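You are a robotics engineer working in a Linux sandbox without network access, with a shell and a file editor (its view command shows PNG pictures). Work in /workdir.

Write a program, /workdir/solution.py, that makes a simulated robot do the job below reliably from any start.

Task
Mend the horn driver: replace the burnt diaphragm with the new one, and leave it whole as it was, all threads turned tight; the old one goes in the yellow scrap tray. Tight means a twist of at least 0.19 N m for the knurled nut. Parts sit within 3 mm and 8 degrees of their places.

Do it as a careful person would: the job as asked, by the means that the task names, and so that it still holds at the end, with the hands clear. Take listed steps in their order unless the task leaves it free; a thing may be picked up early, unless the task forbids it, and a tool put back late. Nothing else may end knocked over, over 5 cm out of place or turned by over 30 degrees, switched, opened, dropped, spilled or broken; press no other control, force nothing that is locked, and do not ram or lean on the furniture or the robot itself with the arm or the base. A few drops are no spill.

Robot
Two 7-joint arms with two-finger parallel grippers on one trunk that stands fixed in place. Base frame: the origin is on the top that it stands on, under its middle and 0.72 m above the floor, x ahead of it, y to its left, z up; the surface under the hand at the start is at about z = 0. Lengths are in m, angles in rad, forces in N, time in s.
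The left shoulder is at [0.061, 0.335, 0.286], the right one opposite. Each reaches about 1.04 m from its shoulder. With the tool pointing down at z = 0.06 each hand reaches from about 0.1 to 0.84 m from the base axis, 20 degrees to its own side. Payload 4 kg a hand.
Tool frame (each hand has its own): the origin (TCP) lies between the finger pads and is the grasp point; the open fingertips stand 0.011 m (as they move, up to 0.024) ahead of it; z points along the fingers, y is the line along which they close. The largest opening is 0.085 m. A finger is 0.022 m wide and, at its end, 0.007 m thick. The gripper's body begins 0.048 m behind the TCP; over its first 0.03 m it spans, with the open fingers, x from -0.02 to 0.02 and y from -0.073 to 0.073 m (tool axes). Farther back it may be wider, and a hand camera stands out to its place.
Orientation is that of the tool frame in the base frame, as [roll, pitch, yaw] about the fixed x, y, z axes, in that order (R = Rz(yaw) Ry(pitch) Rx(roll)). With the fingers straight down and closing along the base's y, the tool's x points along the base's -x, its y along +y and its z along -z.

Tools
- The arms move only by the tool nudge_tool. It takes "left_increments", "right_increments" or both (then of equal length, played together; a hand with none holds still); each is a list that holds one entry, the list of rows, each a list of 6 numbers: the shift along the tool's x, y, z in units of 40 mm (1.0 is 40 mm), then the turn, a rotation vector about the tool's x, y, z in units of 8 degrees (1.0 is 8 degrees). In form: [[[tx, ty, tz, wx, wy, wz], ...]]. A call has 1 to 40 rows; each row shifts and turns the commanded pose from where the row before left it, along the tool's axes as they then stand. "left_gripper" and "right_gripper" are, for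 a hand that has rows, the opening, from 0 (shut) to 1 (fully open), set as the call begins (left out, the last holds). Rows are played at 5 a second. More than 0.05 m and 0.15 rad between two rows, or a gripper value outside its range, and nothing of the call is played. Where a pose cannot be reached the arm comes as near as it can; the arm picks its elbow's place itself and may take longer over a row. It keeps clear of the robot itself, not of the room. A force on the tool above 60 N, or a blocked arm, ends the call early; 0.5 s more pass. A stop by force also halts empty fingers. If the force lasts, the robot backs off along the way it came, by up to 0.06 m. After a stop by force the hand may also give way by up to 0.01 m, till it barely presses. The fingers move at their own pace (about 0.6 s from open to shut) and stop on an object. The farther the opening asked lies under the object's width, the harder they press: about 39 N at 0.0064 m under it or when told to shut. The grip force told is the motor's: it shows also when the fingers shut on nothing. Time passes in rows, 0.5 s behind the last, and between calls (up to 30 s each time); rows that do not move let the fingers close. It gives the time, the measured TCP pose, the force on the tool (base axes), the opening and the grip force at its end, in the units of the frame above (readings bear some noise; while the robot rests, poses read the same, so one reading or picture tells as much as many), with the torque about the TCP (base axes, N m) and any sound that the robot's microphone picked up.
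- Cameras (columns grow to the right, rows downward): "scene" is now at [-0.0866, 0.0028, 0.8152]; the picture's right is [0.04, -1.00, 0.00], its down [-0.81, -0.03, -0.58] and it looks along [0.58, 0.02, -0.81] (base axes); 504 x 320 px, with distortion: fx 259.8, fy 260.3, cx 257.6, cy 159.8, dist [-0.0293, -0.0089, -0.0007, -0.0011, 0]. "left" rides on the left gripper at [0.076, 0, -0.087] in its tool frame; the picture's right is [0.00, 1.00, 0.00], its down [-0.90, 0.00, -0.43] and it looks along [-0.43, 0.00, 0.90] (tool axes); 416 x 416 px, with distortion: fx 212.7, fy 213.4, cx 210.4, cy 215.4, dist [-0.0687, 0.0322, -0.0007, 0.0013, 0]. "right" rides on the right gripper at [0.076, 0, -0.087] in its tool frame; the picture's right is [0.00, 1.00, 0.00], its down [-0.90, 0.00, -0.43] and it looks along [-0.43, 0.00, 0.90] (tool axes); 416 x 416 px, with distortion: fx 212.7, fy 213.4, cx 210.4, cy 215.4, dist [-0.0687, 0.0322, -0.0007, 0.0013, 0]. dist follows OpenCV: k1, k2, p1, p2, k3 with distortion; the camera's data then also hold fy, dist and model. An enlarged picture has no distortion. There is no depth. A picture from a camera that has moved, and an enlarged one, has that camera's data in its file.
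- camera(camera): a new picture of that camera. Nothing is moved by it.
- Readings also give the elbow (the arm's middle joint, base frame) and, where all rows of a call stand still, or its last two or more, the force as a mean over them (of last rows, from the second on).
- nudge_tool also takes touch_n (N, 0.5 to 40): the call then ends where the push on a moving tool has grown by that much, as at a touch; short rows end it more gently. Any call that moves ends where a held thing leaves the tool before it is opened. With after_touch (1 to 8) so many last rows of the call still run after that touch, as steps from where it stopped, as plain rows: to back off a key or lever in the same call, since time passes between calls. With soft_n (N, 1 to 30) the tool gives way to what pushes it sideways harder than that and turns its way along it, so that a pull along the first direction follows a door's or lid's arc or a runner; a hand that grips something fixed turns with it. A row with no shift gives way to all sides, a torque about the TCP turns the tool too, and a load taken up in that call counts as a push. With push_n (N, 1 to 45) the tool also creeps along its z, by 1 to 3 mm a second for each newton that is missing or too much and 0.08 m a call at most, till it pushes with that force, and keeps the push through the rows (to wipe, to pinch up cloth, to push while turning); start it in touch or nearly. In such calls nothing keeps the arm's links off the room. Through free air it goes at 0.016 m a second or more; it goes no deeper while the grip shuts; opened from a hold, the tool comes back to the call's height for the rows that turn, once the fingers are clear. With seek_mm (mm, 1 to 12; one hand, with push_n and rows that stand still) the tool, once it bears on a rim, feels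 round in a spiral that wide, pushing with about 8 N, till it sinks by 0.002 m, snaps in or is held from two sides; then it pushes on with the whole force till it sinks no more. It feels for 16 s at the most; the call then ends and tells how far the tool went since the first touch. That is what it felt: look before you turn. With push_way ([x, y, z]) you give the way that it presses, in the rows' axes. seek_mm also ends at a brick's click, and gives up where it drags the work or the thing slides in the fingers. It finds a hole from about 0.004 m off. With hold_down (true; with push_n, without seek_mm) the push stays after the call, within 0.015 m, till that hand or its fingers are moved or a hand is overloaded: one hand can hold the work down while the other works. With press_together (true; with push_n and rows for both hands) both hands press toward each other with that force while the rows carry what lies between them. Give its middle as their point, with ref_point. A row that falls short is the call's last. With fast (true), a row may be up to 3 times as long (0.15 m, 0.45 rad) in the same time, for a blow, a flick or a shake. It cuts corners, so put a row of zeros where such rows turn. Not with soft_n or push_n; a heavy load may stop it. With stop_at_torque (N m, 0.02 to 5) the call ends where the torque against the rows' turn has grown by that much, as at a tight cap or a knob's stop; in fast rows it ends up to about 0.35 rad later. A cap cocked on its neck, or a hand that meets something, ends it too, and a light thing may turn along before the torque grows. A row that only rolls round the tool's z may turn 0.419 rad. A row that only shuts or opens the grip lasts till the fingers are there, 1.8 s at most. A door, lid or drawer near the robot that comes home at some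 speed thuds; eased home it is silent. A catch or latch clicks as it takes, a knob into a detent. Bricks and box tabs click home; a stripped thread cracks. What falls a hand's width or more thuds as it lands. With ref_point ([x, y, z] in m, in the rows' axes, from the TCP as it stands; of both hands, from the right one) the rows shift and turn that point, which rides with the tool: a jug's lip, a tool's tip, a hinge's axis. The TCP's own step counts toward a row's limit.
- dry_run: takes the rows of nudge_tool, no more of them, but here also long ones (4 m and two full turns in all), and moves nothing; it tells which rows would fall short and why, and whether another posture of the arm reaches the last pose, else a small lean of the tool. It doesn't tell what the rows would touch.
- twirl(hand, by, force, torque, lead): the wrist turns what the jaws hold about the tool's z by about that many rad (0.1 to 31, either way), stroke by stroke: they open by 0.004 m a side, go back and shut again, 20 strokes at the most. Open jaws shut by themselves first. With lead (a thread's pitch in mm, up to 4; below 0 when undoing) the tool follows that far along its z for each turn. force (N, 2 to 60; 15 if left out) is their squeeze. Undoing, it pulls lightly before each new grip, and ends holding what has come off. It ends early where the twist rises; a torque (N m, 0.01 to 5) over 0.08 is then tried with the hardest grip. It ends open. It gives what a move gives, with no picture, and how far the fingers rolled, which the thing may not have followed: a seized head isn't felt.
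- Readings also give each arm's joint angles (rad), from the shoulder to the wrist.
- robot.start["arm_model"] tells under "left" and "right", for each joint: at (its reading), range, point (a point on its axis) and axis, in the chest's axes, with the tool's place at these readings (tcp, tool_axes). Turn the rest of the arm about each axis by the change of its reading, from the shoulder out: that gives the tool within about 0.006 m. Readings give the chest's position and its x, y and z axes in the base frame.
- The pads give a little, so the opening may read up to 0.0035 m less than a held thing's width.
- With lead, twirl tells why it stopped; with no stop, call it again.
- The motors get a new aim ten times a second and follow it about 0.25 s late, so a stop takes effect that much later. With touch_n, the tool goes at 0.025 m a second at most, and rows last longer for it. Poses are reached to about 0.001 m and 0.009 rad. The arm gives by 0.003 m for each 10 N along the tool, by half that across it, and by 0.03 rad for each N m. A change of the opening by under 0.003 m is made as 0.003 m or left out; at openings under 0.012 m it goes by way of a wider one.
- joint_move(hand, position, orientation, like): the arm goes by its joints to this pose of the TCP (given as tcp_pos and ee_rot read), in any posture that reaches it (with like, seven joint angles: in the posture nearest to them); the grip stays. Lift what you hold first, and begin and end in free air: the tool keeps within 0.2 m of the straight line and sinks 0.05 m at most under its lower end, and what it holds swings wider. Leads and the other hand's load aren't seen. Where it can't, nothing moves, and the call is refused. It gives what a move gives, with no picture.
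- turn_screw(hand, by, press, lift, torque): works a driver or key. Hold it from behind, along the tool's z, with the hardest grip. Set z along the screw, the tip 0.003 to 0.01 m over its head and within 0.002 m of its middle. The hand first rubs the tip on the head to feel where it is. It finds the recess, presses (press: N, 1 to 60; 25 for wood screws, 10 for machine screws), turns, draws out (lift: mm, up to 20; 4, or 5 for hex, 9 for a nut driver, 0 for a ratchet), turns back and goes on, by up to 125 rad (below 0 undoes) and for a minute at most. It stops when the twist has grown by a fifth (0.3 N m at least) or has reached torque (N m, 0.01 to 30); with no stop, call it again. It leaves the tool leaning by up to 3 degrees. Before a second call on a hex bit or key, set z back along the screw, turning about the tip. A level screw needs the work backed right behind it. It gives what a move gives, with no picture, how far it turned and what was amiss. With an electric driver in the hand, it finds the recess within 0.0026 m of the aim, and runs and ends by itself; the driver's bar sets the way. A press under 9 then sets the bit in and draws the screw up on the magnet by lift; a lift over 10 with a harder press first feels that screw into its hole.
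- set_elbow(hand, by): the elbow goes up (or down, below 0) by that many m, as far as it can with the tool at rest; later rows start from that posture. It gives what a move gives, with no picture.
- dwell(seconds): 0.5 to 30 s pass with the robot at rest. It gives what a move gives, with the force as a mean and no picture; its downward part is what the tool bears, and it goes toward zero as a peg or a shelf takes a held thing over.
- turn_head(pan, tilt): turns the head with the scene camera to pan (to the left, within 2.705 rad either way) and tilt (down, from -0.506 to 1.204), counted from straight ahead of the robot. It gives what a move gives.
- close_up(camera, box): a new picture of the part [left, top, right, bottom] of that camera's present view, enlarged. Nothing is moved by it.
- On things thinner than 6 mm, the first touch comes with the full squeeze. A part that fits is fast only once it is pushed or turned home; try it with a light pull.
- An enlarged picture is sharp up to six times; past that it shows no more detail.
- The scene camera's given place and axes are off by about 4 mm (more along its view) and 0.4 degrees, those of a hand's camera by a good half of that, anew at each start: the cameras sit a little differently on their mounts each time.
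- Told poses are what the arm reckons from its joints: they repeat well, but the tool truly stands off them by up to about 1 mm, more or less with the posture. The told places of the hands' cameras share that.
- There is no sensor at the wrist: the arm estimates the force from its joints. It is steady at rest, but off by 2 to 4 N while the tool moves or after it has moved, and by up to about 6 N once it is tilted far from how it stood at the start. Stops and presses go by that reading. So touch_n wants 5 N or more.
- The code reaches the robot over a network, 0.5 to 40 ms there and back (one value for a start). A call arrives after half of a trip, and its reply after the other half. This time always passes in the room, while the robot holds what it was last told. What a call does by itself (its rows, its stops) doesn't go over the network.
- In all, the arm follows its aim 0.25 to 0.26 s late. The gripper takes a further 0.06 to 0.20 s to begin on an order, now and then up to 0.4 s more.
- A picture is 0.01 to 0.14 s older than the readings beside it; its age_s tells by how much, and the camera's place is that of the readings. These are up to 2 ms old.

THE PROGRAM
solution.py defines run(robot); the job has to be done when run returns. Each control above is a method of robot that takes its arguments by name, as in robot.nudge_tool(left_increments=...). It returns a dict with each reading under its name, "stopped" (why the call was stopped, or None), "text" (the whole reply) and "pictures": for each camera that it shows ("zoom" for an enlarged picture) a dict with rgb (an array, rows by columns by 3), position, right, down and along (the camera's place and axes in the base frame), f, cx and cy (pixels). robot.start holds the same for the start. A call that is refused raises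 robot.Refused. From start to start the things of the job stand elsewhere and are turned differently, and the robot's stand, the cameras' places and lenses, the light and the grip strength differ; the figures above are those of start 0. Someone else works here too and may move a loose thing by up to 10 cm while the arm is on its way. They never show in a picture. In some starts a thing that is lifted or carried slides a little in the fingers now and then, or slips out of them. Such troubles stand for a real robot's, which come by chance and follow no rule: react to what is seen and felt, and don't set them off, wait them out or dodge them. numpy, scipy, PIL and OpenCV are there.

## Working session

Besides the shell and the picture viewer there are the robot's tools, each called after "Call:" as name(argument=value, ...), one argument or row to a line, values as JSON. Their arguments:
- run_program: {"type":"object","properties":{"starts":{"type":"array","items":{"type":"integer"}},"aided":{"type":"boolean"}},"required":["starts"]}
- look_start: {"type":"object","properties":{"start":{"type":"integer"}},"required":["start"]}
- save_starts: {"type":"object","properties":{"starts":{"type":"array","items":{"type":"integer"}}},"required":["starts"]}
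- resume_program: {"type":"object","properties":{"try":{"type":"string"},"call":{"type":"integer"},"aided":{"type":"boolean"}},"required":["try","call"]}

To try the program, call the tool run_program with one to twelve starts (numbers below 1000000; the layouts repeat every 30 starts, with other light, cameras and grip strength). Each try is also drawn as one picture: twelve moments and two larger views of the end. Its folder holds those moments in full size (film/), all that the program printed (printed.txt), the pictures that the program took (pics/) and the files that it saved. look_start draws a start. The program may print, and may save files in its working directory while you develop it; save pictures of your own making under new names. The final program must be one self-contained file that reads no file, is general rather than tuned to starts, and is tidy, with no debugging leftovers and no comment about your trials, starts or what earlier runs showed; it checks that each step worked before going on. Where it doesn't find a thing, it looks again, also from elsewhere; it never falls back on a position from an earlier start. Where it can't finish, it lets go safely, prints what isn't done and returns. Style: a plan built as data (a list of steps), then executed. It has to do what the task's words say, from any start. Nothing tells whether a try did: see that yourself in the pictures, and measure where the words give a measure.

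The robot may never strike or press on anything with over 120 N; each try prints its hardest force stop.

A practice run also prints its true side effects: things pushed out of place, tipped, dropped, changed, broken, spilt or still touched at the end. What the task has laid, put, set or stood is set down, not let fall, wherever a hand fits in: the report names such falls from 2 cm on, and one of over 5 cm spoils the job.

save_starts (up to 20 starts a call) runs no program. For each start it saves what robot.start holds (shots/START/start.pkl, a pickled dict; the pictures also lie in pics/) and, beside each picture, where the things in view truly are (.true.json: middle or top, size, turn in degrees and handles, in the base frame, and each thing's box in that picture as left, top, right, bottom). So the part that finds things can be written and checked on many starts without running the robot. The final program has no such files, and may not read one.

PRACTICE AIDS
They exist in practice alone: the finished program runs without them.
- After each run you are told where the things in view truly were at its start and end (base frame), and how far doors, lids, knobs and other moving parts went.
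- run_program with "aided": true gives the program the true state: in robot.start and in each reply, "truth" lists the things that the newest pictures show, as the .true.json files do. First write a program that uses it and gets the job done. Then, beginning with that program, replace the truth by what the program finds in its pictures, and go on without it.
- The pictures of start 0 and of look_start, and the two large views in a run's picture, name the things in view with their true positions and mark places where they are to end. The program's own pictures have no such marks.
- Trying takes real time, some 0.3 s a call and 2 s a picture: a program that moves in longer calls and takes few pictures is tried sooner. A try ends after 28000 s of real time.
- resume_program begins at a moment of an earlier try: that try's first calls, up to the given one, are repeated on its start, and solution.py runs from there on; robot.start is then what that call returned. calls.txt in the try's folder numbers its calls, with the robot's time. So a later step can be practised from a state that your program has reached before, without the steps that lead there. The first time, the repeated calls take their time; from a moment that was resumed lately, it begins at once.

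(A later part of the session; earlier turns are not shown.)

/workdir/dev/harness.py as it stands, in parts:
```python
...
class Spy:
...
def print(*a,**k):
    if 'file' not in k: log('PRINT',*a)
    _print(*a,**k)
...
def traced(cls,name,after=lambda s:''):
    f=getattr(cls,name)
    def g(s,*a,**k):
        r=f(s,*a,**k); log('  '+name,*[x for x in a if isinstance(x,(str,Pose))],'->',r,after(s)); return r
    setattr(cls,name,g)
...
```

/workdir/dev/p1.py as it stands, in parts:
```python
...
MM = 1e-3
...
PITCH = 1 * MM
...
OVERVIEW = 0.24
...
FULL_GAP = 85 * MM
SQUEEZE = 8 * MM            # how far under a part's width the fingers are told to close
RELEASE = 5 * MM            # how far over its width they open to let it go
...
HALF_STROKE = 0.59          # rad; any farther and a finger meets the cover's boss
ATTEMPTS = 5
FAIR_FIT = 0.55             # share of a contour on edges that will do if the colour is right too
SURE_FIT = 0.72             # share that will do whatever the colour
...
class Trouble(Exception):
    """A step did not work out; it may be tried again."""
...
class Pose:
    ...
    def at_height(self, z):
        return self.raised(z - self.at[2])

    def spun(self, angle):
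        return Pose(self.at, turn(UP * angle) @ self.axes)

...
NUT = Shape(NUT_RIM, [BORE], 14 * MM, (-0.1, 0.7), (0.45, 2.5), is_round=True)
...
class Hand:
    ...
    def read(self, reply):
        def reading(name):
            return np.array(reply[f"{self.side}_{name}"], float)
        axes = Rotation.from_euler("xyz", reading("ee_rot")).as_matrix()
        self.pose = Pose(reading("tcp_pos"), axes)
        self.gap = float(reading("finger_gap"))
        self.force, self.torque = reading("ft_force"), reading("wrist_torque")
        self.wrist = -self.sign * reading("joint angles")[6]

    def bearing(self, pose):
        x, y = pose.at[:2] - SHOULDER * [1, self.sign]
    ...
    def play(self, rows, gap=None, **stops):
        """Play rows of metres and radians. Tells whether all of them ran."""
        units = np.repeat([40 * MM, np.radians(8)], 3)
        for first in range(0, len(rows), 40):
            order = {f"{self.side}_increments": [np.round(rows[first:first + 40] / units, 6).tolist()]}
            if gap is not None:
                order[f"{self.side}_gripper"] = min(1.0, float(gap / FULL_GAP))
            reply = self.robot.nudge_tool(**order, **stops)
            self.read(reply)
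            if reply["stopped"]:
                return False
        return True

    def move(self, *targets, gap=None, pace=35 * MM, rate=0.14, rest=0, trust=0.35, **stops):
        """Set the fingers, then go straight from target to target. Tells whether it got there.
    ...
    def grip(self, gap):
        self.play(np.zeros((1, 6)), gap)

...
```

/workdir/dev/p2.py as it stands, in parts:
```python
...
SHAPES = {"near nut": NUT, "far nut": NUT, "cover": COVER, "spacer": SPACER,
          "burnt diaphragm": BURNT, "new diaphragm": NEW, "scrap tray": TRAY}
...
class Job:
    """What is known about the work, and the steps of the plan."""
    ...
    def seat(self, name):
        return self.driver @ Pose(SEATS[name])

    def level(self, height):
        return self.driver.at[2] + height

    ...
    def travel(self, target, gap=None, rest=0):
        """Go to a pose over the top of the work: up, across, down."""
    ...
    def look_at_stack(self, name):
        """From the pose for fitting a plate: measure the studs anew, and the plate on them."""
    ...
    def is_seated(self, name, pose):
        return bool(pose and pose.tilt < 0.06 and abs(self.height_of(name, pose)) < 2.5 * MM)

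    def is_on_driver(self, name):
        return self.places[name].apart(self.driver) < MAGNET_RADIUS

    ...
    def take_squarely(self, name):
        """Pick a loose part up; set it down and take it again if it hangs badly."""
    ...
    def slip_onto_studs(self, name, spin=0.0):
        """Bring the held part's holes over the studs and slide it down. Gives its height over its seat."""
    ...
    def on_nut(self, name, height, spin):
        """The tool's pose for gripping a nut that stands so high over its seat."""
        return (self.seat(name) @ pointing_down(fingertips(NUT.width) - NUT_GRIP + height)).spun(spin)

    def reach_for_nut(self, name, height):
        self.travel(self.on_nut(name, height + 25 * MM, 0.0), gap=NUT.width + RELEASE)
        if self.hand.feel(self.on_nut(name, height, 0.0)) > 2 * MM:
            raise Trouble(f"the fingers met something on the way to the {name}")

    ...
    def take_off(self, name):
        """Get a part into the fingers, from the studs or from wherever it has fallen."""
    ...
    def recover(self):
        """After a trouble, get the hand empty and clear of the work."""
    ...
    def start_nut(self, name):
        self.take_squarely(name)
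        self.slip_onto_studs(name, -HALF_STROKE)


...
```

```bash
cd /workdir/dev && cat p2.py
```

```text
# ---------------------------------------------------------------- the job

SHAPES = {"near nut": NUT, "far nut": NUT, "cover": COVER, "spacer": SPACER,
          "burnt diaphragm": BURNT, "new diaphragm": NEW, "scrap tray": TRAY}

# Where each part belongs, in the driver's frame.
SEATS = {"near nut": (-STUD_OFFSET, 0, 0), "far nut": (STUD_OFFSET, 0, 0),
         "cover": (0, 0, -14 * MM), "spacer": (0, 0, -22 * MM),
         "burnt diaphragm": (0, 0, -30 * MM), "new diaphragm": (0, 0, -30 * MM)}


class Job:
    """What is known about the work, and the steps of the plan."""

    def __init__(self, robot):
        self.robot = robot
        self.hand = self.eye = None
        self.driver = None      # frame between the tops of the tightened nuts
        self.mat = None         # its outline in that frame
        self.places = {}        # where each part was last seen
        self.blocked = []       # outlines and poses of spots where something was in the way
        self.held = None        # name of the part in the fingers
        self.hold = None        # its pose in the tool's frame

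    def seat(self, name):
        return self.driver @ Pose(SEATS[name])

    def level(self, height):
        return self.driver.at[2] + height

    # ------------------------------------------------------------ getting about

    def travel(self, target, gap=None, rest=0):
        """Go to a pose over the top of the work: up, across, down."""
        aim, height = self.hand.aim, self.level(CARRY)
        way = [end.at_height(height) for end in (aim, target) if end.at[2] < height - MM]
        if aim.apart(target) < 6 * MM and np.linalg.norm(aim.change_to(target)[3:]) < 0.15:
            way = []
        if not self.hand.move(*way, target, gap=gap, rate=0.14 if self.held else 0.26, rest=rest):
            if self.held:
                self.check_grip()
            raise Trouble("the hand did not get where it was sent")

    def room(self, name, points):
        """How far each set of points keeps from everything but the named part."""
        things = [(SHAPES[other].rim, place) for other, place in self.places.items() if other != name]
        things += [(MAGNET, self.driver.raised(MAGNET_TOP)), (oblong(STUD_OFFSET + 3 * MM, 3 * MM), self.driver)]
        return np.min([np.maximum(outside(rim, place, points), points[..., 2] - place.at[2]).min(-1)
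                       for rim, place in things + self.blocked], axis=0)

    def handiest(self, name, tools):
        """Of several tool poses at a part, one with room, an easy wrist and the camera over the mat."""
        outline = np.vstack([gripper_outline(SHAPES[name].width), self.eye.offset.at + 15 * MM * UP])

        def cost(tool):
            wrist = abs(self.hand.wrist_at(tool))
            overhang = outside(self.mat, self.driver, (tool @ self.eye.offset).at)
            squeeze = 10 * MM - self.room(name, tool(outline))
            return 0.1 * wrist + np.maximum([wrist - 2.65, overhang, squeeze], 0) @ [6, 25, 300]
        return min(tools, key=cost)

    def overview(self, shift=(0, 0, 0), other_side=False):
        """A picture of the whole board from high above."""
        above = self.driver @ Pose(shift) @ pointing_down(OVERVIEW)
        sides = sorted((above.spun(np.pi / 2), above.spun(-np.pi / 2)),
                       key=lambda pose: abs(self.hand.wrist_at(pose)))
        self.travel(sides[other_side], gap=None if self.held else FULL_GAP, rest=1)
        return self.eye.whole()

    # ------------------------------------------------------------ finding things

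    def see(self, name, guess, radius, swing=np.pi / 2, by_colour=False):
        """Measure a part near a guess, from where the hand is."""
        shape = SHAPES[name]
        view = self.eye.close_up(guess, shape.radius + radius)
        return measure(view, shape, guess, radius, swing, FREE, by_colour)

    def spot_in(self, view, name):
        """Pick a part out of an overview and confirm it in a close-up."""
        shape = SHAPES[name]
        if shape is TRAY:
            return measure_tray(view, self.driver.raised(MAT + TRAY.thickness))
        others = [place.at for other, place in self.places.items() if other != name]
        for floor, radius in ((MAT, 0.3), (MAT - BOARD_THICKNESS, 0.3), (MAT / 2, 0.1), (MAT / 6, 0.08)):
            for guess in candidates(view, shape, self.driver.raised(floor + shape.thickness), radius, count=4):
                pose = self.see(name, guess, 15 * MM, swing=0.35, by_colour=shape is not NUT)
                if (pose and self.level(MAT - 20 * MM) < pose.at[2] < self.level(30 * MM) and pose.tilt < 0.8
                        and all(np.linalg.norm(pose.at - other) > 6 * MM for other in others)):
                    return pose
        return None

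    def search(self, name):
        """Look for a part on and around the board, from one place after another."""
        for shift, other_side in (((0, 0, 0), False), ((0.08, 0, 0), True), ((-0.08, 0, 0), True)):
            pose = self.spot_in(self.overview(shift, other_side), name)
            if pose:
                self.places[name] = pose
                return pose
        raise Trouble(f"the {name} is nowhere to be seen")

    def locate(self, name):
        """Measure a loose part from close by; search for it if it isn't where it was."""
        for _ in range(3):
            guess = self.places[name]
            grasp = self.grasp_for(name, guess.levelled())
            self.travel((grasp @ Pose((-25 * MM, 0, 0))).raised(70 * MM), gap=FULL_GAP, rest=1)
            pose = self.see(name, guess, 18 * MM)
            if pose:
                self.places[name] = pose
                return pose
            self.search(name)
        raise Trouble(f"the {name} can't be made out from close by")

    def find_driver(self):
        """The driver's rough pose, by the head's camera."""
        height = BOARD_THICKNESS - MAT
        for pan in (0.0, 0.7, -0.7):
            self.robot.turn_head(pan=pan, tilt=0.95)
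            self.robot.dwell(seconds=0.5)
            head = Eye(self.robot, "scene")
            for distance in (0.3, 0.6):
                patch = Pose((0, 0, height)).spun(pan) @ Pose((distance, 0, 0))
                for guess in candidates(head.close_up(patch, 0.25), DRIVER, patch, 0.2, count=6):
                    pose = measure(head.close_up(guess, 0.08), DRIVER, guess, 15 * MM, 0.35, LEVEL)
                    if pose:
                        return pose.at_height(height)
        raise Trouble("the horn driver is nowhere to be seen")

    def look_at_stack(self, name):
        """From the pose for fitting a plate: measure the studs anew, and the plate on them."""
        self.travel(self.driver @ pointing_down(INSPECT), gap=FULL_GAP, rest=2)
        view = self.eye.close_up(self.driver.raised(-14 * MM), 62 * MM)
        studs, share = fit(view, STUD_TIPS, self.driver, (MM, MM, 0.05 * MM, 1e-6, 1e-6, 0.02), (0.9, 0.6, 0.35))
        if share > 0.7 and studs.apart(self.driver) < 1.2 * MM:
            self.driver = studs.at_height(self.driver.at[2])
        pose = measure(view, SHAPES[name], self.seat(name), 8 * MM, swing=0.0)
        return pose if pose and self.is_on_studs(name, pose) else None

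    def height_of(self, name, pose):
        """How high a part stands over its seat."""
        return pose.at[2] - self.seat(name).at[2]

    def is_on_studs(self, name, pose):
        underside = pose.at[2] - SHAPES[name].thickness
        return (pose.apart(self.seat(name)) < 3 * MM and self.height_of(name, pose) > -4 * MM
                and underside < self.level(STUD_TIP - 2 * MM))

    def is_seated(self, name, pose):
        return bool(pose and pose.tilt < 0.06 and abs(self.height_of(name, pose)) < 2.5 * MM)

    def is_on_driver(self, name):
        return self.places[name].apart(self.driver) < MAGNET_RADIUS

    def lies_flat(self, name):
        """Whether a part is seen to lie flat beside the driver."""
        pose = self.locate(name)
        return pose.tilt < 0.1 and pose.at[2] - SHAPES[name].thickness < self.level(MAT + 6 * MM)

    def lies_in_tray(self, name):
        pose, tray = self.locate(name), self.search("scrap tray")
        return pose.tilt < 0.1 and outside(TRAY.rim, tray, pose.at) < -20 * MM

    # ------------------------------------------------------------ taking and putting

    def grasp_for(self, name, pose):
        """The tool's pose for taking a part across its width."""
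        shape = SHAPES[name]
        lean = np.cross(UP, pose.axes[:, 2])
        angle = 0.0 if pose.tilt < 0.05 else max(min(pose.tilt, 0.23), pose.tilt - 0.12)
        frame = pose.nudged(np.r_[0, 0, 0, lean / (np.linalg.norm(lean) + 1e-9) * (angle - pose.tilt)])
        on_plate = self.is_on_studs(name, pose) and name in ("cover", "spacer")
        depth = NUT_GRIP if shape.is_round else shape.thickness - 1.5 * MM * on_plate
        down = pointing_down(fingertips(shape.width) - depth)
        grasp = self.handiest(name, [frame @ down.spun(spin) for spin in shape.spins])
        floor = pose(shape.band(0) - UP * shape.thickness)[:, 2].min()
        return grasp @ Pose((0, 0, min(0.0, grasp(gripper_outline(shape.width))[:, 2].min() - floor)))

    def close_on(self, name, pose):
        """Shut the fingers on a part that is at a pose."""
        self.hand.grip(SHAPES[name].width - SQUEEZE)
        self.held, self.hold = name, self.hand.pose.inverse() @ pose
        self.hold.at[1] = 0.0
        self.check_grip()

    def has_grip(self):
        return abs(self.hand.gap - SHAPES[self.held].width) < 4 * MM

    def check_grip(self):
        if not self.has_grip():
            raise Trouble(f"the {self.held} is not in the fingers")

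    def look_in_hand(self):
        """Measure how the held part sits in the fingers."""
        self.check_grip()
        for radius in (6 * MM, 25 * MM):
            pose = self.see(self.held, self.hand.pose @ self.hold, radius, swing=0.3)
            if pose:
                self.hold = self.hand.pose.inverse() @ pose
                return
        raise Trouble(f"the {self.held} can't be made out in the fingers")

    def take(self, name, pose):
        """Grip a part that was just measured, and lift it clear."""
        shape = SHAPES[name]
        grasp = self.grasp_for(name, pose)
        self.travel(grasp @ Pose((0, 0, -32 * MM)), gap=shape.width + 10 * MM)
        if self.hand.feel(grasp) > 2 * MM:
            raise Trouble(f"the fingers met something on the way to the {name}")
        self.close_on(name, pose)
        clear = max(15 * MM, self.level(8 * MM) + shape.thickness - pose.at[2])
        on_studs = pose.apart(self.driver) < MAGNET_RADIUS
        self.hand.move(self.hand.aim.raised(clear), pace=(5 if on_studs else 15) * MM, rest=1)
        self.look_in_hand()

    def take_squarely(self, name):
        """Pick a loose part up; set it down and take it again if it hangs badly."""
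        for _ in range(3):
            self.take(name, self.locate(name))
            if self.holds_squarely():
                return
            self.set_down(self.free_spot(name))
        raise Trouble(f"the {name} won't sit squarely in the fingers")

    def holds_squarely(self):
        shape = SHAPES[self.held]
        depth = fingertips(shape.width) - self.hold.at[2]
        return self.hold.tilt < 0.16 and abs(self.hold.at[0]) < 7 * MM and depth > 3 * MM

    def carrying(self, pose):
        """The tool's pose that brings the held part to a pose."""
        if SHAPES[self.held].is_round:
            return pose.spun(-self.hold.yaw) @ self.hold.inverse()
        return pose.spun(np.pi * (self.hold.axes[0, 0] < 0)) @ self.hold.inverse()

    def let_go(self):
        self.places[self.held] = self.hand.pose @ self.hold
        self.hand.grip(SHAPES[self.held].width + RELEASE)
        self.held = None
        self.hand.move(self.hand.aim.raised(30 * MM), pace=15 * MM)

    def set_down(self, spot):
        """Carry the held part over a spot, lower it till it bears, and let go."""
        name, shape = self.held, SHAPES[self.held]
        tool = self.handiest(name, [self.carrying(spot).spun_about(spot, spin) for spin in shape.spins])
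        spot = tool @ self.hold
        self.travel(tool.raised(30 * MM), rest=1)
        self.look_in_hand()
        early = self.hand.feel((spot @ self.hold.inverse()).raised(-6 * MM), pace=3 * MM) - 6 * MM
        self.check_grip()
        if early > 5 * MM:
            self.blocked.append((shape.rim, spot.raised(early)))
            raise Trouble(f"something lies where the {name} was to go")
        self.let_go()

    def free_spot(self, name):
        """A pose on the mat, within easy reach, with room for a part and the fingers around it."""
        shape = SHAPES[name]
        low, high = self.mat.min(0), self.mat.max(0)
        grid = self.driver([(x, y, MAT + shape.thickness) for x in np.arange(low[0], high[0], 10 * MM)
                            for y in np.arange(low[1], high[1], 10 * MM)])
        body = shape.band(0)[::6]
        fingers = pointing_down(fingertips(shape.width) - shape.thickness)(gripper_outline(shape.width))
        options = []
        for angle in np.arange(4) * np.pi / 4:
            axes = self.driver.spun(angle).axes
            room = self.room(name, grid[:, None] + np.vstack([body, fingers]) @ axes.T)
            margin = -outside(self.mat, self.driver, grid[:, None] + body @ axes.T).max(1)
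            merit = (np.minimum(np.minimum(room, 0.5 * margin + 0.1 * shape.radius + 6 * MM), 16 * MM)
                     - 0.3 * self.hand.strain(grid) + 0.01 * np.linalg.norm(grid - self.driver.at, axis=1))
            options.append((merit.max(), Pose(grid[merit.argmax()], axes)))
        merit, spot = max(options, key=lambda option: option[0])
        if merit < 2 * MM:
            raise Trouble(f"there is no room on the mat for the {name}")
        return spot

    def slip_onto_studs(self, name, spin=0.0):
        """Bring the held part's holes over the studs and slide it down. Gives its height over its seat."""
        shape, seat = SHAPES[name], self.seat(name).spun(spin)
        entry = seat.at_height(self.level(STUD_TIP) + shape.thickness)
        self.travel(self.carrying(entry.raised(8 * MM)), rest=2)
        for x, y in ((0, 0), (0, 0), (1, 0), (-1, 0), (0, 1), (0, -1)):
            self.look_in_hand()
            shift = Pose((x * MM, y * MM, 0))
            self.hand.settle_at(self.carrying((entry @ shift).raised(2 * MM)))
            self.check_grip()
            height = self.hand.feel(self.carrying((seat @ shift).raised(-MM)), force=6.0, pace=2 * MM) - MM
            self.check_grip()
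            if seat.at[2] + height < entry.at[2] - 4 * MM:
                return height
            self.hand.move(self.hand.aim.raised(7 * MM), rest=2)
        raise Trouble(f"the {name} does not go onto the studs")

    # ------------------------------------------------------------ turning nuts

    def on_nut(self, name, height, spin):
        """The tool's pose for gripping a nut that stands so high over its seat."""
        return (self.seat(name) @ pointing_down(fingertips(NUT.width) - NUT_GRIP + height)).spun(spin)

    def reach_for_nut(self, name, height):
        self.travel(self.on_nut(name, height + 25 * MM, 0.0), gap=NUT.width + RELEASE)
        if self.hand.feel(self.on_nut(name, height, 0.0)) > 2 * MM:
            raise Trouble(f"the fingers met something on the way to the {name}")

    def stroke(self, name, height, way, press=0.0):
        """Swing back with open fingers, grip, and turn a nut: way 1 undoes it, -1 does it up."""
        rise = way * PITCH * HALF_STROKE / np.pi
        swung = self.hand.move(self.on_nut(name, height, -way * HALF_STROKE), gap=NUT.width + RELEASE,
                               rate=0.42, trust=0.2)
        if not (swung and self.hand.move(self.on_nut(name, height + rise - press, way * HALF_STROKE),
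                                         gap=NUT.width - SQUEEZE, rate=0.42, trust=0.0)):
            raise Trouble(f"the hand was stopped at the {name}")
        return height + rise

    def nut_lifts(self):
        """Pull lightly at the gripped nut. If it doesn't come along, go back down."""
        before = self.hand.pose.at[2]
        self.hand.move(self.hand.aim.raised(4 * MM), trust=0.0)
        if self.hand.pose.at[2] - before > 2.3 * MM:
            return True
        self.hand.move(self.hand.aim.raised(-4 * MM), trust=0.0)
        return False

    def unscrew(self, name, height):
        """Undo a nut and lift it off its stud."""
        self.reach_for_nut(name, height)
        for _ in range(70):
            height = self.stroke(name, min(height, THREAD_LENGTH), 1)
            if height > THREAD_LENGTH and self.nut_lifts():
                self.close_on(name, self.seat(name).raised(height + 4 * MM))
                self.hand.move(self.hand.aim.raised(12 * MM), pace=4 * MM, rest=1)
                self.look_in_hand()
                return
        raise Trouble(f"the {name} doesn't come off")

    def take_off(self, name):
        """Get a part into the fingers, from the studs or from wherever it has fallen."""
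        pose = self.look_at_stack(name) if self.is_on_driver(name) else None
        if pose is None:
            self.take(name, self.locate(name))
        elif SHAPES[name] is NUT:
            self.unscrew(name, max(0.0, self.height_of(name, pose) - MM))
        elif self.is_seated(name, pose):
            self.take(name, pose.levelled().at_height(self.seat(name).at[2]))
        else:
            self.take(name, pose)

    def recover(self):
        """After a trouble, get the hand empty and clear of the work."""
        hand = self.hand
        if self.held and not self.has_grip():
            lost = (hand.pose @ self.hold).levelled()
            if lost.apart(self.driver) < MAGNET_RADIUS:
                self.places[self.held] = lost.at_height(self.seat(self.held).at[2])
            else:
                self.places[self.held] = lost.at_height(self.level(MAT) + SHAPES[self.held].thickness)
            self.held = None
        if self.held and self.is_on_studs(self.held, hand.pose @ self.hold):
            self.let_go()
        elif self.held:
            self.set_down(self.free_spot(self.held))
        elif hand:
            hand.move(hand.aim.raised(30 * MM), gap=hand.gap + RELEASE, pace=15 * MM)

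    # ------------------------------------------------------------ steps

    def survey(self):
        """Find the driver, choose the hand, and find the mat, the tray and the new diaphragm."""
        self.driver = self.find_driver()
        if not self.hand:
            hands = [Hand(self.robot, side) for side in ("right", "left")]
            self.hand, idle = sorted(hands, key=lambda hand: hand.strain(self.driver.at))
            aside = Pose((0.32, idle.sign * 0.48, 0.42), idle.aim.axes)
            idle.move(idle.aim.at_height(0.42), aside.spun(idle.bearing(aside) - idle.bearing(idle.aim)))
            self.eye = Eye(self.robot, self.hand.side, self.hand)
        if abs(self.hand.wrist_at(self.driver)) > np.pi / 2:
            self.driver = self.driver.spun(np.pi)
        view = self.overview()
        pose = measure(self.eye.close_up(self.driver, 0.09), DRIVER, self.driver, 30 * MM, 0.35, LEVEL)
        if not pose:
            raise Trouble("the hand's camera doesn't find the driver")
        self.driver = pose.at_height(self.driver.at[2])
        self.mat = measure_mat(view, self.driver.raised(MAT))
        self.places = {name: self.seat(name) for name in SEATS if name != "new diaphragm"}
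        found = {name: self.spot_in(view, name) for name in ("new diaphragm", "scrap tray")}
        for name, pose in found.items():
            self.places[name] = pose or self.search(name)

    def calibrate(self):
        """Work out the camera's mount and the driver's pose from views of the nuts and a touch."""
        bores, sightings = at_studs(BORE), []
        for spin, height, along in ((1.4, 0.16, -0.04), (-1.4, 0.05, -0.03), (0.0, 0.1, -0.06), (0.0, INSPECT, 0.0)):
            spin *= -np.sign(self.hand.wrist_at(self.driver))
            self.travel(self.driver.spun(spin) @ pointing_down(height, along), gap=FULL_GAP, rest=2)
            view = self.eye.close_up(self.driver, 64 * MM)
            pose = measure(view, DRIVER, self.driver, 14 * MM, 0.1, LEVEL)
            if not pose:
                raise Trouble("the nuts can't be made out from close by")
            pose = fit(view, bores, pose, FREE, (1, 0.6, 0.35))[0]
            sightings.append(Edges(view, pose, bores, 0.35 * MM))

        tips = fingertips(0.0)
        over_nut = self.driver @ pointing_down(tips, STUD_OFFSET + 3 * MM)
        self.travel(over_nut.raised(20 * MM))
        self.hand.grip(0.0)
        if self.hand.feel(over_nut.raised(-8 * MM), pace=1.5 * MM) < 2 * MM:
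            raise Trouble("the nut's top wasn't felt")
        top = self.hand.pose.at[2] - tips
        self.hand.move(over_nut.raised(20 * MM))
        guess = self.driver.at_height(top)

        def driver(x):
            return guess.nudged(np.r_[x[6:8], 0, 0, 0, x[8]])

        def misses(x):
            for edges in sightings:
                edges.view.remount(x[:6])
            return np.concatenate([edges.misses(driver(x)) / edges.scale / MM for edges in sightings])

        x = np.zeros(9)
        for width in (20.0, 0.5):
            x = solve(misses, x, [3 * MM] * 3 + [0.006] * 3 + [0.02, 0.02, 0.2], width)
        if np.median(np.abs(misses(x))) > 0.3 or np.abs(x[:3]).max() > 10 * MM:
            raise Trouble("the views of the nuts don't agree")
        self.eye.mount, self.driver = x[:6], driver(x)

    def lay_aside(self, name):
        """Take a part off the studs and lay it on the mat."""
        if self.is_on_driver(name) or not self.lies_flat(name):
            spot = self.free_spot(name)
            self.take_off(name)
            self.set_down(spot)
            if not self.lies_flat(name):
                raise Trouble(f"the {name} doesn't lie flat")

    def scrap(self, name):
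        """Take a plate off the studs and lay it in the tray."""
        if self.is_on_driver(name) or not self.lies_in_tray(name):
            tray = self.search("scrap tray")
            self.take_off(name)
            self.set_down(tray.raised(SHAPES[name].thickness - TRAY_DEPTH))
            if not self.lies_in_tray(name):
                raise Trouble(f"the {name} doesn't lie in the tray")

    def put_on(self, name):
        """Put a plate onto the studs."""
        if not (self.is_on_driver(name) and self.is_seated(name, self.look_at_stack(name))):
            self.take_squarely(name)
            self.slip_onto_studs(name)
            self.let_go()
            if not self.is_seated(name, self.look_at_stack(name)):
                raise Trouble(f"the {name} isn't on its seat")
        self.places[name] = self.seat(name)

    def start_nut(self, name):
        self.take_squarely(name)
        self.slip_onto_studs(name, -HALF_STROKE)


PLAN = [
    ("survey",),
    ("calibrate",),
    ("lay_aside", "near nut"),
    ("lay_aside", "far nut"),
    ("lay_aside", "cover"),
    ("lay_aside", "spacer"),
    ("scrap", "burnt diaphragm"),
    ("put_on", "new diaphragm"),
    ("put_on", "spacer"),
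    ("put_on", "cover"),
    ("start_nut", "far nut"),
]


def carry_out(job, step, parts):
    """Do one step of the plan, again after a trouble. Tells whether it worked."""
    for attempt in range(ATTEMPTS):
        try:
            if attempt:
                job.recover()
            getattr(job, step)(*parts)
            return True
        except (Trouble, job.robot.Refused) as trouble:
            print(f"{' '.join((step, *parts))}: {trouble}")
    return False
```

```bash
cd /workdir/dev && cat harness.py build.py; cat ../lg.sh; cat x3.py; ls ../runs
```

```text
# ======================================================= development harness (not part of the final program)
import pickle, base64, time, traceback, copy
np.set_printoptions(precision=2,suppress=True,linewidth=220)
Pose.__repr__=lambda s:'(%.1f %.1f %.1f y%.1f t%.1f,%.1f)'%(*(s.at*1000),np.degrees(s.yaw),*np.degrees(s.axes[:2,2]))
LOG=open('log.txt','w')
class Spy:
    n=0; clock=0; last=None
    def __init__(s,robot): s.r=robot; s.start=robot.start; s.Refused=robot.Refused
    def __getattr__(s,k):
        f=getattr(s.r,k)
        def g(**a):
            Spy.n+=1
            r=f(**a); Spy.clock=r.get('clock',Spy.clock); Spy.last=r
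            if 'clock' in r:
                ex=[l for l in r['text'].split('\n') if not l.startswith(('left','right','chest','head','clock','hardest','stops so'))]
                if ex: log('  !',[e[:110] for e in ex])
            return r
        return g
def log(*a): print('#%d %.0fs'%(Spy.n,Spy.clock),*a,file=LOG,flush=True)
_print=print
def print(*a,**k):
    if 'file' not in k: log('PRINT',*a)
    _print(*a,**k)
NAMES={id(v):k for k,v in list(globals().items()) if isinstance(v,Shape)}
TRUE={'NUT':'knurled nut','COVER':'driver cover','SPACER':'fibre spacer','BURNT':'burnt diaphragm','NEW':'diaphragm','TRAY':'scrap tray','DRIVER':'driver magnet'}
_fit=fit; SH=[]
def fit(*a,**k):
    r=_fit(*a,**k); SH.append(round(float(r[1]),2))
    if a[1] is STUD_TIPS: log('  studs',r)
    return r
_measure=measure
def measure(view,shape,guess,*a,**k):
    SH.clear(); t=time.process_time(); r=_measure(view,shape,guess,*a,**k)
    tr=[(t_['centre'][:2],t_['foot_top_z'],t_['yaw'],t_['tilt']) for t_ in (Spy.last or {}).get('truth',[]) if t_['name']==TRUE.get(NAMES[id(shape)])]
    log('  measure',NAMES[id(shape)],guess,'->',r,SH[:10],tr or '','cpu%.1f'%(time.process_time()-t)); return r
_play=Hand.play
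def play(s,rows,gap=None,**k):
    r=_play(s,rows,gap,**k); log('    play',len(rows),gap and round(gap*1000,1),k or '',r,s.pose,'gap%.1f'%(s.gap*1000),s.force,s.torque,'q7 %.2f'%s.wrist,np.array(Spy.last[s.side+'_elbow'])); return r
Hand.play=play
def traced(cls,name,after=lambda s:''):
    f=getattr(cls,name)
    def g(s,*a,**k):
        r=f(s,*a,**k); log('  '+name,*[x for x in a if isinstance(x,(str,Pose))],'->',r,after(s)); return r
    setattr(cls,name,g)
traced(Hand,'feel'); traced(Hand,'settle_at',lambda s:s.pose); traced(Job,'look_in_hand',lambda s:s.hold)
traced(Job,'calibrate',lambda s:(s.eye.mount*1000,s.driver))
traced(Job,'free_spot')
def flat(o):
    if isinstance(o,Pose): return ('P',o.at,o.axes)
    if isinstance(o,dict): return {k:flat(v) for k,v in o.items()}
    if isinstance(o,(list,tuple)): return [flat(v) for v in o]
    return o
def unflat(o):
    if isinstance(o,tuple) and o[0]=='P': return Pose(*o[1:])
    if isinstance(o,list): return [unflat(v) for v in o]
    if isinstance(o,dict): return {k:unflat(v) for k,v in o.items()}
    return o
def save_state(job,i):
    if not job.eye: return
    d={k:v for k,v in job.__dict__.items() if k not in ('robot','hand','eye','idle')}
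    pickle.dump(flat(dict(job=d,side=job.hand.side,aim=job.hand.aim,mount=job.eye.mount,n=Spy.n,step=i)),open('state_%02d.pkl'%i,'wb'))
    log('STATE',i,'call',Spy.n)
def restore(job,robot):
    import zlib
    d=unflat(pickle.loads(zlib.decompress(base64.b64decode(STATE)))); Spy.n=d['n']
    job.__dict__.update(d['job']); job.hand=Hand(robot,d['side']); job.hand.aim=d['aim']
    job.eye=Eye(robot,d['side'],job.hand); job.eye.mount=d['mount']
    return d['step']
def run(robot):
    robot=Spy(robot); job=Job(robot); first=restore(job,robot) if STATE else 0
    t0=time.time()
    try:
        for i,(step,*args) in list(enumerate(PLAN))[first:LAST]:
            log('STEP',step,args,'real %.0f'%(time.time()-t0))
            if 'carry_out' in globals():
                if not carry_out(job,step,args): print('FAILED',step,args); return
            else: getattr(job,step)(*args)
            save_state(job,i+1)
        if 'extra' in globals(): extra(job,robot)
        print('finished; real %.0f'%(time.time()-t0))
    except Exception:
        print(traceback.format_exc()[-700:]); log(traceback.format_exc())
import sys,base64,zlib,argparse
a=argparse.ArgumentParser();a.add_argument('--state');a.add_argument('--last',type=int,default=99);a.add_argument('--extra');a.add_argument('--final',action='store_true');a=a.parse_args()
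D='/workdir/dev/'
s=open(D+'p1.py').read()+open(D+'p2.py').read()
if not a.final:
    s+=open(D+'harness.py').read()
    s+='STATE=%r\nLAST=%d\n'%(base64.b64encode(zlib.compress(open(a.state,'rb').read())) if a.state else None,a.last)
    if a.extra: s+=open(D+a.extra).read()
compile(s,'s','exec')
open('/workdir/solution.py','w').write(s)
#!/bin/bash
# usage: lg.sh run from to
awk -v a=$2 -v b=$3 '{n=substr($1,2)+0; if(n>=a&&n<=b)print}' /workdir/runs/$1/log.txt | grep -v '  feel \|settle_at' | sed -e 's/ q7.*//' -e "s/{'fast': True}/F/" -e 's/ cpu.*//' -e 's/  */ /g' -e "s/the commanded pose.*//" -e 's/\[ /[/g' | cut -c1-${4:-200}
def peek(job,tag):
    r=job.robot.camera(camera='right')
    log('PEEK',tag,[(t['yaw'],t['foot_top_z'][0]) for t in r.get('truth',[]) if t['name'] in('knurled nut','driver cover') and t['centre'][2]>.05],'hand %.1f'%np.degrees(job.hand.pose.yaw),job.hand.gap)
def extra(job,robot):
    name='far nut'; h=job.hand; H=HALF_STROKE; job.held=None
    height=6*MM; peek(job,'placed')
    for i in range(31): height=job.stroke(name,height,-1,press=1.2*MM*(i<3))
    for i in range(4):
        h.move(job.on_nut(name,0,H),gap=31*MM,rate=.42,trust=.2)
        for a in np.linspace(H,-H,7 if i<2 else 4)[1:]:
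            h.grip(18*MM if i<3 else 0); F=Spy.last['right_finger_force']; t0=h.torque[2]
            h.move(job.on_nut(name,0,a),trust=0,rate=.42); t1=h.torque[2]
            h.read(robot.dwell(seconds=0.5)); t2=h.torque[2]
            h.grip(31*MM); t3=h.torque[2]
            peek(job,'%d F%s before %.2f after %.2f dwell %.2f open %.2f'%(i,F,t0,t1-t3,t2-t3,t3))
    for T in (.3,.4,.5,.6,.8):
        h.move(job.on_nut(name,0,H),gap=31*MM,rate=.42,trust=.2); h.grip(18*MM)
        h.move(job.on_nut(name,0,-H),trust=0,rate=.1,stop_at_torque=T); peek(job,T)
    h.move(job.on_nut(name,0,0),gap=31*MM,rate=.42,trust=.2)
    r=robot.twirl(hand='right',by=0.4,force=40,torque=0.25,lead=1); h.read(r); log('TW',[l for l in r['text'].split('\n') if not l.startswith(('left','right','chest'))]); peek(job,'twirl')
003_start4
004_start0
005_start0
006_start0
007_start0
008_start1
008_start4
009_start1
009_start10
009_start11
009_start12
009_start2
009_start3
009_start4
009_start5
009_start6
009_start7
009_start8
009_start9
010_start10
010_start11
010_start14
010_start2
010_start24
010_start5
011_start12
011_start14
011_start2
011_start24
011_start4
011_start5
012_start4
013_start4
014_start4
015_start4
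```

```bash
cd /workdir; ls runs/011_start4 runs/011_start4/film runs/015_start4; ./lg.sh 015_start4 288 300; ./lg.sh 015_start4 340 480 160 | tail -60
```

```text
runs/011_start4:
calls.txt
film
film.png
log.txt
pics
printed.txt
solution.py
state_01.pkl
state_02.pkl
state_03.pkl
state_04.pkl
state_05.pkl
state_06.pkl
state_07.pkl
state_08.pkl
state_09.pkl
state_10.pkl
state_11.pkl

runs/011_start4/film:
00_0s.png
01_25s.png
02_57s.png
03_79s.png
04_101s.png
05_128s.png
06_178s.png
07_223s.png
08_277s.png
09_345s.png
10_477s.png
11_536s.png

runs/015_start4:
calls.txt
film
film.png
log.txt
pics
printed.txt
solution.py
state_11.pkl
#289 0s STEP start_nut ['far nut'] real 0
#290 457s play 10 85.0 F True (142.3 146.2 109.6 y18.9 t-0.3,-0.0) gap84.7 [-1.6 -1. -0.9] [-0.05 -0.13 0.07]
#291 457s measure NUT (165.6 154.1 26.4 y-11.1 t-0.6,-0.0) -> (165.7 154.2 26.7 y-11.1 t-0.7,-0.0) [0.99] [([0.166, 0.154], [0.012, 0.026], -125.0, 0), ([0.346, 0.145], [0.012, 0.026], 20.0, 0)]
#292 459s play 5 35.9 F True (166.0 153.9 72.0 y19.0 t0.1,-0.2) gap35.9 [-1.5 -1.1 -1. ] [0.04 -0.25 0.27]
#293 462s play 9 None {'touch_n': 7.0} True (165.5 154.3 38.8 y19.0 t0.0,-0.1) gap35.9 [-0.5 -0.4 0.9] [-0.18 -0.1 0.29]
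#294 463s play 1 17.9 True (165.4 154.2 38.8 y19.0 t0.0,-0.1) gap25.5 [-0.7 -0.3 0.7] [-0.2 -0.11 0.29]
#295 465s play 7 None True (165.6 154.2 124.0 y19.0 t0.0,-0.1) gap25.5 [-1.8 0.5 -1.1] [-0.25 -0.32 -0.06]
#296 465s measure NUT (165.9 154.3 111.9 y-11.1 t-0.7,-0.0) -> (165.7 154.0 111.1 y-11.1 t0.1,-0.1) [0.9] [([0.166, 0.154], [0.097, 0.111], -125.0, 0), ([0.346, 0.145], [0.012, 0.026], 20.0, 0)]
#296 465s look_in_hand -> None (0.1 0.2 12.9 y30.1 t0.1,0.3)
#297 468s play 9 None True (229.9 26.9 122.2 y56.4 t0.3,-0.1) gap25.5 [-2.2 -1.2 -0.8] [-0.11 -0.33 0.12]
#298 468s measure NUT (230.2 26.8 109.3 y26.3 t-0.1,0.0) -> (229.9 26.7 109.3 y26.4 t0.0,0.3) [0.74] [([0.23, 0.027], [0.095, 0.11], -87.0, 0), ([0.346, 0.145], [0.012, 0.026], 20.0, 0)]
#298 468s look_in_hand -> None (-0.2 0.0 12.9 y30.0 t0.4,0.2)
#299 468s play 1 None True (229.8 27.5 116.5 y56.3 t0.3,0.4) gap25.5 [-0.6 -1.2 -0.9] [0.1 -0.06 0.27]
#300 470s ! ['stopped in row 7 (right hand): the force on the tool changed by as much as was asked; 
#300 470s play 8 None {'touch_n': 6.0} False (229.6 27.5 108.7 y56.4 t0.4,0.4) gap25.5 [-1.3 -0.9 -0.5] [0.22 -0.16 0.25]
#300 470s STATE 11 call 300
#419 637s play 1 31.0 True (229.7 27.4 102.7 y67.4 t-0.2,0.1) gap30.7 [-2.4 -1.4 -0.9] [0.12 -0.66 0.06]
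#420 637s PEEK 1 F42.9 before 0.00 after 0.37 dwell 0.08 open 0.06 [(-90.0, 0.068), (-115.0, 0.076)] hand 67.4 0.0307
#421 639s play 1 18.0 True (229.7 27.4 102.8 y67.4 t-0.1,0.2) gap25.9 [-2.3 -1.2 -1.1] [0.06 -0.72 0.15]
#422 640s play 1 None F True (229.7 27.3 102.7 y56.5 t-0.2,0.1) gap25.5 [-1.5 -0.5 -1.2] [-0.2 -0.27 0.12]
#424 642s play 1 31.0 True (229.7 27.3 102.7 y56.4 t-0.2,0.1) gap31.4 [-1.6 0.1 -1. ] [-0.23 -0.31 -0.01]
#425 642s PEEK 1 F43.1 before 0.15 after 0.13 dwell 0.04 open -0.01 [(-90.0, 0.068), (-115.0, 0.076)] hand 56.4 0.0314
#426 644s play 4 31.0 F True (229.8 27.3 102.5 y123.7 t0.1,0.2) gap31.4 [-1.3 -1.4 -1.8] [0.21 -0.27 0.21]
#427 645s play 1 18.0 True (229.4 27.6 102.2 y123.8 t0.1,0.1) gap25.9 [-1. -1. 0.1] [0.11 -0.15 0.23]
#428 646s play 1 None F True (229.5 27.7 101.7 y102.3 t0.0,-0.1) gap25.5 [-0.6 0.8 -1.1] [0.21 -0.3 0.43]
#430 648s play 1 31.0 True (229.6 27.7 102.8 y101.2 t0.0,-0.1) gap31.4 [-1. -1.1 -1.3] [0.02 -0.26 0.07]
#431 648s PEEK 2 F43.1 before 0.23 after 0.36 dwell 0.22 open 0.07 [(-90.0, 0.068), (-116.0, 0.076)] hand 101.2 0.0314
#432 649s play 1 18.0 True (229.5 27.7 102.7 y101.3 t-0.1,-0.1) gap25.5 [-1.1 -1.2 -0.7] [-0.06 -0.28 0.16]
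#433 650s play 1 None F True (229.6 27.3 102.2 y79.1 t-0.4,-0.2) gap25.2 [-0.6 -1.9 -1.5] [0.02 -0.3 0.06]
#435 652s play 1 31.0 True (229.6 27.4 102.2 y78.9 t0.0,-0.1) gap31.1 [-1. -0.5 -2.7] [0.16 -0.38 0.01]
#436 652s PEEK 2 F43.2 before 0.16 after 0.05 dwell 0.03 open 0.01 [(-90.0, 0.068), (-117.0, 0.076)] hand 78.9 0.0311
#437 654s play 1 18.0 True (229.6 27.4 102.1 y78.9 t0.0,-0.1) gap25.2 [-1.2 -0.7 -1.9] [0.1 -0.36 0.02]
#438 655s play 1 None F True (229.5 27.3 101.8 y56.4 t-0.1,0.0) gap25.5 [-1. 0. -0.8] [0.01 -0.26 0.12]
#440 658s play 1 31.0 True (229.4 27.2 102.6 y56.4 t-0.1,0.0) gap31.4 [-0.7 -1.3 -1.3] [-0.05 -0.35 0.22]
#441 658s PEEK 2 F42.3 before 0.02 after -0.10 dwell -0.07 open 0.22 [(-90.0, 0.068), (-117.0, 0.076)] hand 56.4 0.0314
#442 660s play 4 31.0 F True (229.4 27.5 102.6 y124.0 t-0.2,0.2) gap31.4 [-1.5 -0.8 -1.2] [0.09 -0.28 -0.07]
#443 661s play 1 0 True (229.6 27.7 102.6 y124.0 t-0.2,0.2) gap25.9 [-0.3 0.6 -0.6] [0.02 -0.3 0.14]
#444 661s play 1 None F True (229.7 27.4 102.0 y102.4 t-0.3,0.2) gap25.5 [-0.4 1.2 0.2] [0.09 -0.43 0.64]
#446 664s play 1 31.0 True (229.7 27.4 102.0 y101.3 t-0.2,0.1) gap31.1 [-1. 0. -1.] [-0.16 -0.34 0.17]
#447 664s PEEK 3 F43.8 before 0.14 after 0.47 dwell 0.38 open 0.17 [(-90.0, 0.068), (-118.0, 0.076)] hand 101.3 0.0311
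#448 665s play 1 0 True (229.7 27.4 102.1 y101.4 t-0.2,0.1) gap25.5 [-1.1 -0.3 -0.3] [-0.14 -0.28 0.12]
#449 666s play 1 None F True (229.6 27.2 101.7 y78.9 t0.0,-0.0) gap25.2 [-1.5 -0.1 -0.7] [0.07 -0.31 0.16]
#451 669s play 1 31.0 True (229.5 27.1 102.6 y78.9 t0.0,-0.0) gap31.1 [-0.2 -0.2 -2.1] [-0.01 -0.15 -0.03]
#452 669s PEEK 3 F43.4 before 0.12 after 0.19 dwell 0.10 open -0.03 [(-90.0, 0.068), (-118.0, 0.076)] hand 78.9 0.0311
#453 670s play 1 0 True (229.5 27.1 102.6 y78.9 t0.0,-0.0) gap25.2 [0. -0.3 -1.9] [0.06 -0.16 -0.07]
#454 671s play 1 None F True (229.6 27.4 102.1 y56.2 t-0.0,0.1) gap25.5 [-0.8 0.7 0.1] [-0.23 -0.25 0.12]
#456 673s play 1 31.0 True (229.6 27.4 102.1 y56.1 t-0.0,0.1) gap31.4 [-1. -0.1 -0.1] [-0.29 -0.35 0.01]
#457 673s PEEK 3 F43.6 before -0.07 after 0.11 dwell 0.14 open 0.01 [(-90.0, 0.068), (-118.0, 0.076)] hand 56.1 0.0314
#458 675s play 4 31.0 F True (229.7 27.8 102.6 y124.2 t0.0,0.0) gap31.4 [-0.2 -1.1 -1.3] [-0.05 -0.14 -0.04]
#459 677s play 1 18.0 True (229.5 28.0 102.6 y123.8 t-0.0,-0.0) gap25.9 [-0.8 2.5 -1.3] [-0.23 -0.27 -0.04]
#460 678s ! ['stopped in row 2 (right hand): the torque grew by the amount asked; 
#460 678s play 12 None {'stop_at_torque': 0.3} False (230.3 26.8 102.3 y121.2 t0.0,0.0) gap25.9 [-1.7 -1.5 -1.4] [-0.08 -0.41 -0.19]
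#461 678s PEEK 0.3 [(-90.0, 0.068), (-118.0, 0.076)] hand 121.2 0.0259
#462 679s play 2 31.0 F True (228.7 28.4 102.1 y124.5 t0.0,0.0) gap30.7 [-0.9 0. -0.3] [-0.26 -0.3 0.08]
#463 680s play 1 18.0 True (228.9 28.6 102.2 y124.6 t0.1,0.1) gap25.9 [-0.7 0. 0.5] [-0.2 -0.37 0.11]
#464 682s ! ['stopped in row 5 (right hand): the torque grew by the amount asked; 
#464 682s play 12 None {'stop_at_torque': 0.4} False (229.5 28.5 102.3 y102.1 t0.0,0.0) gap25.5 [-1.1 -0.3 -0.7] [-0.02 -0.3 0.02]
#465 682s PEEK 0.4 [(-90.0, 0.068), (-118.0, 0.076)] hand 102.1 0.0255
#466 683s play 2 31.0 F True (229.5 27.5 102.7 y124.0 t-0.1,-0.1) gap31.1 [-1.9 0.9 -2.5] [-0.01 -0.39 -0.15]
#467 684s play 1 18.0 True (229.7 27.6 102.4 y124.0 t0.0,0.0) gap25.9 [-2.2 0.8 -2.4] [-0.04 -0.45 -0.03]
#468 686s ! ['stopped in row 5 (right hand): the torque grew by the amount asked; 
#468 686s play 12 None {'stop_at_torque': 0.5} False (229.8 27.3 102.3 y103.6 t-0.1,-0.1) gap25.2 [-2.2 -0.6 -1.6] [-0.26 -0.31 0.02]
#469 686s PEEK 0.5 [(-90.0, 0.068), (-118.0, 0.076)] hand 103.6 0.0252
#470 688s play 2 31.0 F True (229.8 27.4 101.9 y124.6 t-0.3,0.0) gap31.1 [-2. -1.6 -1.7] [0.01 -0.32 0.01]
#471 688s play 1 18.0 True (229.4 27.6 103.1 y124.3 t0.0,0.1) gap25.9 [-3. -1.1 1.4] [-0.07 -0.45 0.06]
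#472 692s play 12 None {'stop_at_torque': 0.6} True (229.8 27.6 102.2 y57.1 t-0.2,-0.1) gap25.9 [-0.4 -0.5 0.3] [-0.2 -0.2 0.19]
#473 692s PEEK 0.6 [(-90.0, 0.068), (-119.0, 0.076)] hand 57.1 0.0259
#474 694s play 4 31.0 F True (229.5 27.8 103.0 y124.4 t-0.2,0.2) gap30.7 [-0.5 -0.5 -0.2] [-0.22 -0.22 0.11]
#475 696s play 1 18.0 True (229.6 27.9 102.7 y124.4 t-0.2,0.2) gap25.9 [-0.4 -0.7 -0.7] [-0.03 -0.38 0.21]
#476 699s play 12 None {'stop_at_torque': 0.8} True (229.9 27.5 102.3 y57.0 t-0.1,-0.0) gap25.9 [-1.5 -0.2 -1.9] [-0.07 -0.45 0.29]
#477 699s PEEK 0.8 [(-90.0, 0.068), (-120.0, 0.076)] hand 57.0 0.0259
#478 701s play 3 31.0 F True (229.7 27.4 102.7 y90.4 t-0.2,-0.1) gap30.7 [-1.8 0. -2.9] [0.04 -0.34 0.05]
#479 714s ! ['fingers rolled: 0.209', 'strokes: 2', 'stopped: the twist at the wrist rose to the torque asked for']
#479 714s TW ['clock: 714.3', 'head pan, tilt: [0.002, 0.951]', 'fingers rolled: 0.209', 'strokes: 2', 'stopped: the twist at the wrist rose to the torque asked
#480 714s PEEK twirl [(-90.0, 0.068), (-120.0, 0.076)] hand 76.0 0.0392
#480 714s PRINT finished; real 566
```

View /workdir/start0/pics/000_right.png

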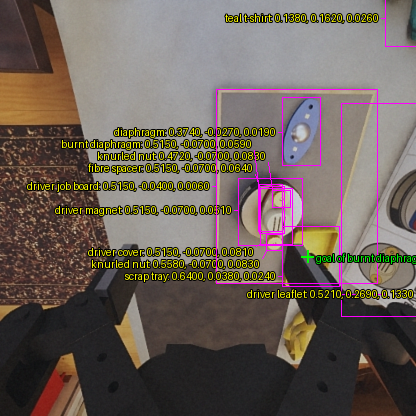

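```bash
cd /workdir/dev && cp p2.py p2_v1.py && cp p1.py p1_v1.py && python3 - <<'E'
s=open('p2.py').read()
a=s.index('    def start_nut(self, name):')
s=s[:a]+'''    def screw_on(self, name):
        """Set a nut on its stud and run it down to the cover. One that sticks is started afresh."""
        pose = self.look_at_stack(name) if self.is_on_driver(name) else None
        if not self.is_seated(name, pose):
            if pose:
                self.take_off(name)
            else:
                self.take_squarely(name)
            height = self.slip_onto_studs(name)
            self.places[name], self.held = self.seat(name), None
            for count in range(int(height / STROKE_RISE) + 1):
                height = self.stroke(name, height, -1, press=1.2 * MM * (count < 3))
            if not self.is_seated(name, self.look_at_stack(name)):
                raise Trouble(f"the {name} hasn't run down its thread")
        self.places[name] = self.seat(name)

    def tighten(self, name):
        """Turn a nut till it takes the full twist three times running, then as far as the fingers can."""
        if not self.is_seated(name, self.look_at_stack(name)):
            self.screw_on(name)
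        self.reach_for_nut(name, 0.0)
        outcomes = []
        while outcomes[-3:] != [True] * 3:
            if len(outcomes) > 24:
                raise Trouble(f"the {name} doesn't get tight")
            outcomes.append(self.nut_binds(name))
        self.stroke(name, 0.0, -1)

    def inspect(self, name):
        """See that a part is on its seat."""
        if not self.is_seated(name, self.look_at_stack(name)):
            raise Trouble(f"the {name} isn't on its seat")

    def withdraw(self):
        """Put down what is held and raise the open hand clear of the work."""
        if self.held:
            self.recover()
        if self.hand:
            self.travel(self.hand.aim.at_height(self.level(OVERVIEW)), gap=FULL_GAP)


PLAN = [
    ("survey",),
    ("calibrate",),
    ("lay_aside", "near nut"),
    ("lay_aside", "far nut"),
    ("lay_aside", "cover"),
    ("lay_aside", "spacer"),
    ("scrap", "burnt diaphragm"),
    ("put_on", "new diaphragm"),
    ("put_on", "spacer"),
    ("put_on", "cover"),
    ("screw_on", "far nut"),
    ("screw_on", "near nut"),
    ("tighten", "far nut"),
    ("tighten", "near nut"),
    ("inspect", "cover"),
    ("withdraw",),
]


def carry_out(job, step, parts):
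    """Do one step of the plan, again after a trouble. Tells whether it worked."""
    for attempt in range(ATTEMPTS):
        try:
            if attempt:
                job.recover()
            getattr(job, step)(*parts)
            return True
        except (Trouble, job.robot.Refused) as trouble:
            print(f"{' '.join((step, *parts))}: {trouble}")
    return False


def run(robot):
    job = Job(robot)
    for index, (step, *parts) in enumerate(PLAN):
        if not carry_out(job, step, parts):
            carry_out(job, "withdraw", ())
            print("Not done: " + "; ".join(" ".join(entry) for entry in PLAN[index:]))
            return
    print("The driver is mended and the burnt diaphragm is in the scrap tray.")
'''
s=s.replace('''    def slip_onto_studs(self, name, spin=0.0):''','''    def slip_onto_studs(self, name):''').replace("shape, seat = SHAPES[name], self.seat(name).spun(spin)","shape, seat = SHAPES[name], self.seat(name)")
a=s.index('    def stroke(self');b=s.index('    def nut_lifts')
s=s[:a]+'''    def swing_back(self, name, height, way):
        if not self.hand.move(self.on_nut(name, height, -way * HALF_STROKE), gap=NUT.width + RELEASE,
                              rate=0.42, trust=0.2):
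            raise Trouble(f"the open hand was stopped at the {name}")

    def stroke(self, name, height, way, press=0.0):
        """Swing back with open fingers, grip, and turn a nut: way 1 undoes it, -1 does it up."""
        self.swing_back(name, height, way)
        height += way * STROKE_RISE
        if not self.hand.move(self.on_nut(name, height - press, way * HALF_STROKE), gap=NUT.width - SQUEEZE,
                              rate=0.42, trust=0.0):
            raise Trouble(f"the hand was stopped while turning the {name}")
        return height

    def nut_binds(self, name):
        """Do a seated nut up by one slow stroke. Tells whether it resisted with the full twist."""
        self.swing_back(name, 0.0, -1)
        self.hand.grip(NUT.width - SQUEEZE)
        self.hand.move(self.on_nut(name, 0.0, -HALF_STROKE), rate=0.1, trust=0.0, stop_at_torque=FULL_TWIST)
        return "torque" in self.hand.stopped

    def leave_nut(self, name):
        self.hand.move(self.on_nut(name, 0.0, 0.0), self.on_nut(name, 25 * MM, 0.0), gap=NUT.width + RELEASE,
                       pace=15 * MM, rate=0.3)

'''+s[b:]
s=s.replace('''press=1.2 * MM * (count < 3))
''','''press=1.2 * MM * (count < 3))
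            self.leave_nut(name)
''').replace('''        self.stroke(name, 0.0, -1)

''','''        self.stroke(name, 0.0, -1)
        self.leave_nut(name)

''')
open('p2.py','w').write(s)
s=open('p1.py').read()
s=s.replace('''ATTEMPTS = 5
''','''STROKE_RISE = PITCH * HALF_STROKE / np.pi
FULL_TWIST = 0.28           # N m; a nut is tight from 0.19 on
ATTEMPTS = 5
''')
s=s.replace('''        self.wrist = -self.sign * reading("joint angles")[6]
''','''        self.wrist = -self.sign * reading("joint angles")[6]
        self.stopped = reply.get("stopped") or ""
''').replace('''            reply = self.robot.nudge_tool(**order, **stops)
            self.read(reply)
            if reply["stopped"]:''','''            self.read(self.robot.nudge_tool(**order, **stops))
            if self.stopped:''')
open('p1.py','w').write(s)
s=open('harness.py').read()
s=s.replace("s.force,s.torque,'q7","s.force,s.torque,'F%s'%Spy.last[s.side+'_finger_force'],str(s.stopped)[:70],'q7")
s=s.replace("traced(Job,'free_spot')","traced(Job,'free_spot'); traced(Job,'nut_binds'); traced(Job,'slip_onto_studs')")
open('harness.py','w').write(s)
E
python3 build.py --state ../runs/011_start4/state_10.pkl
```

```text
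(no output)
```

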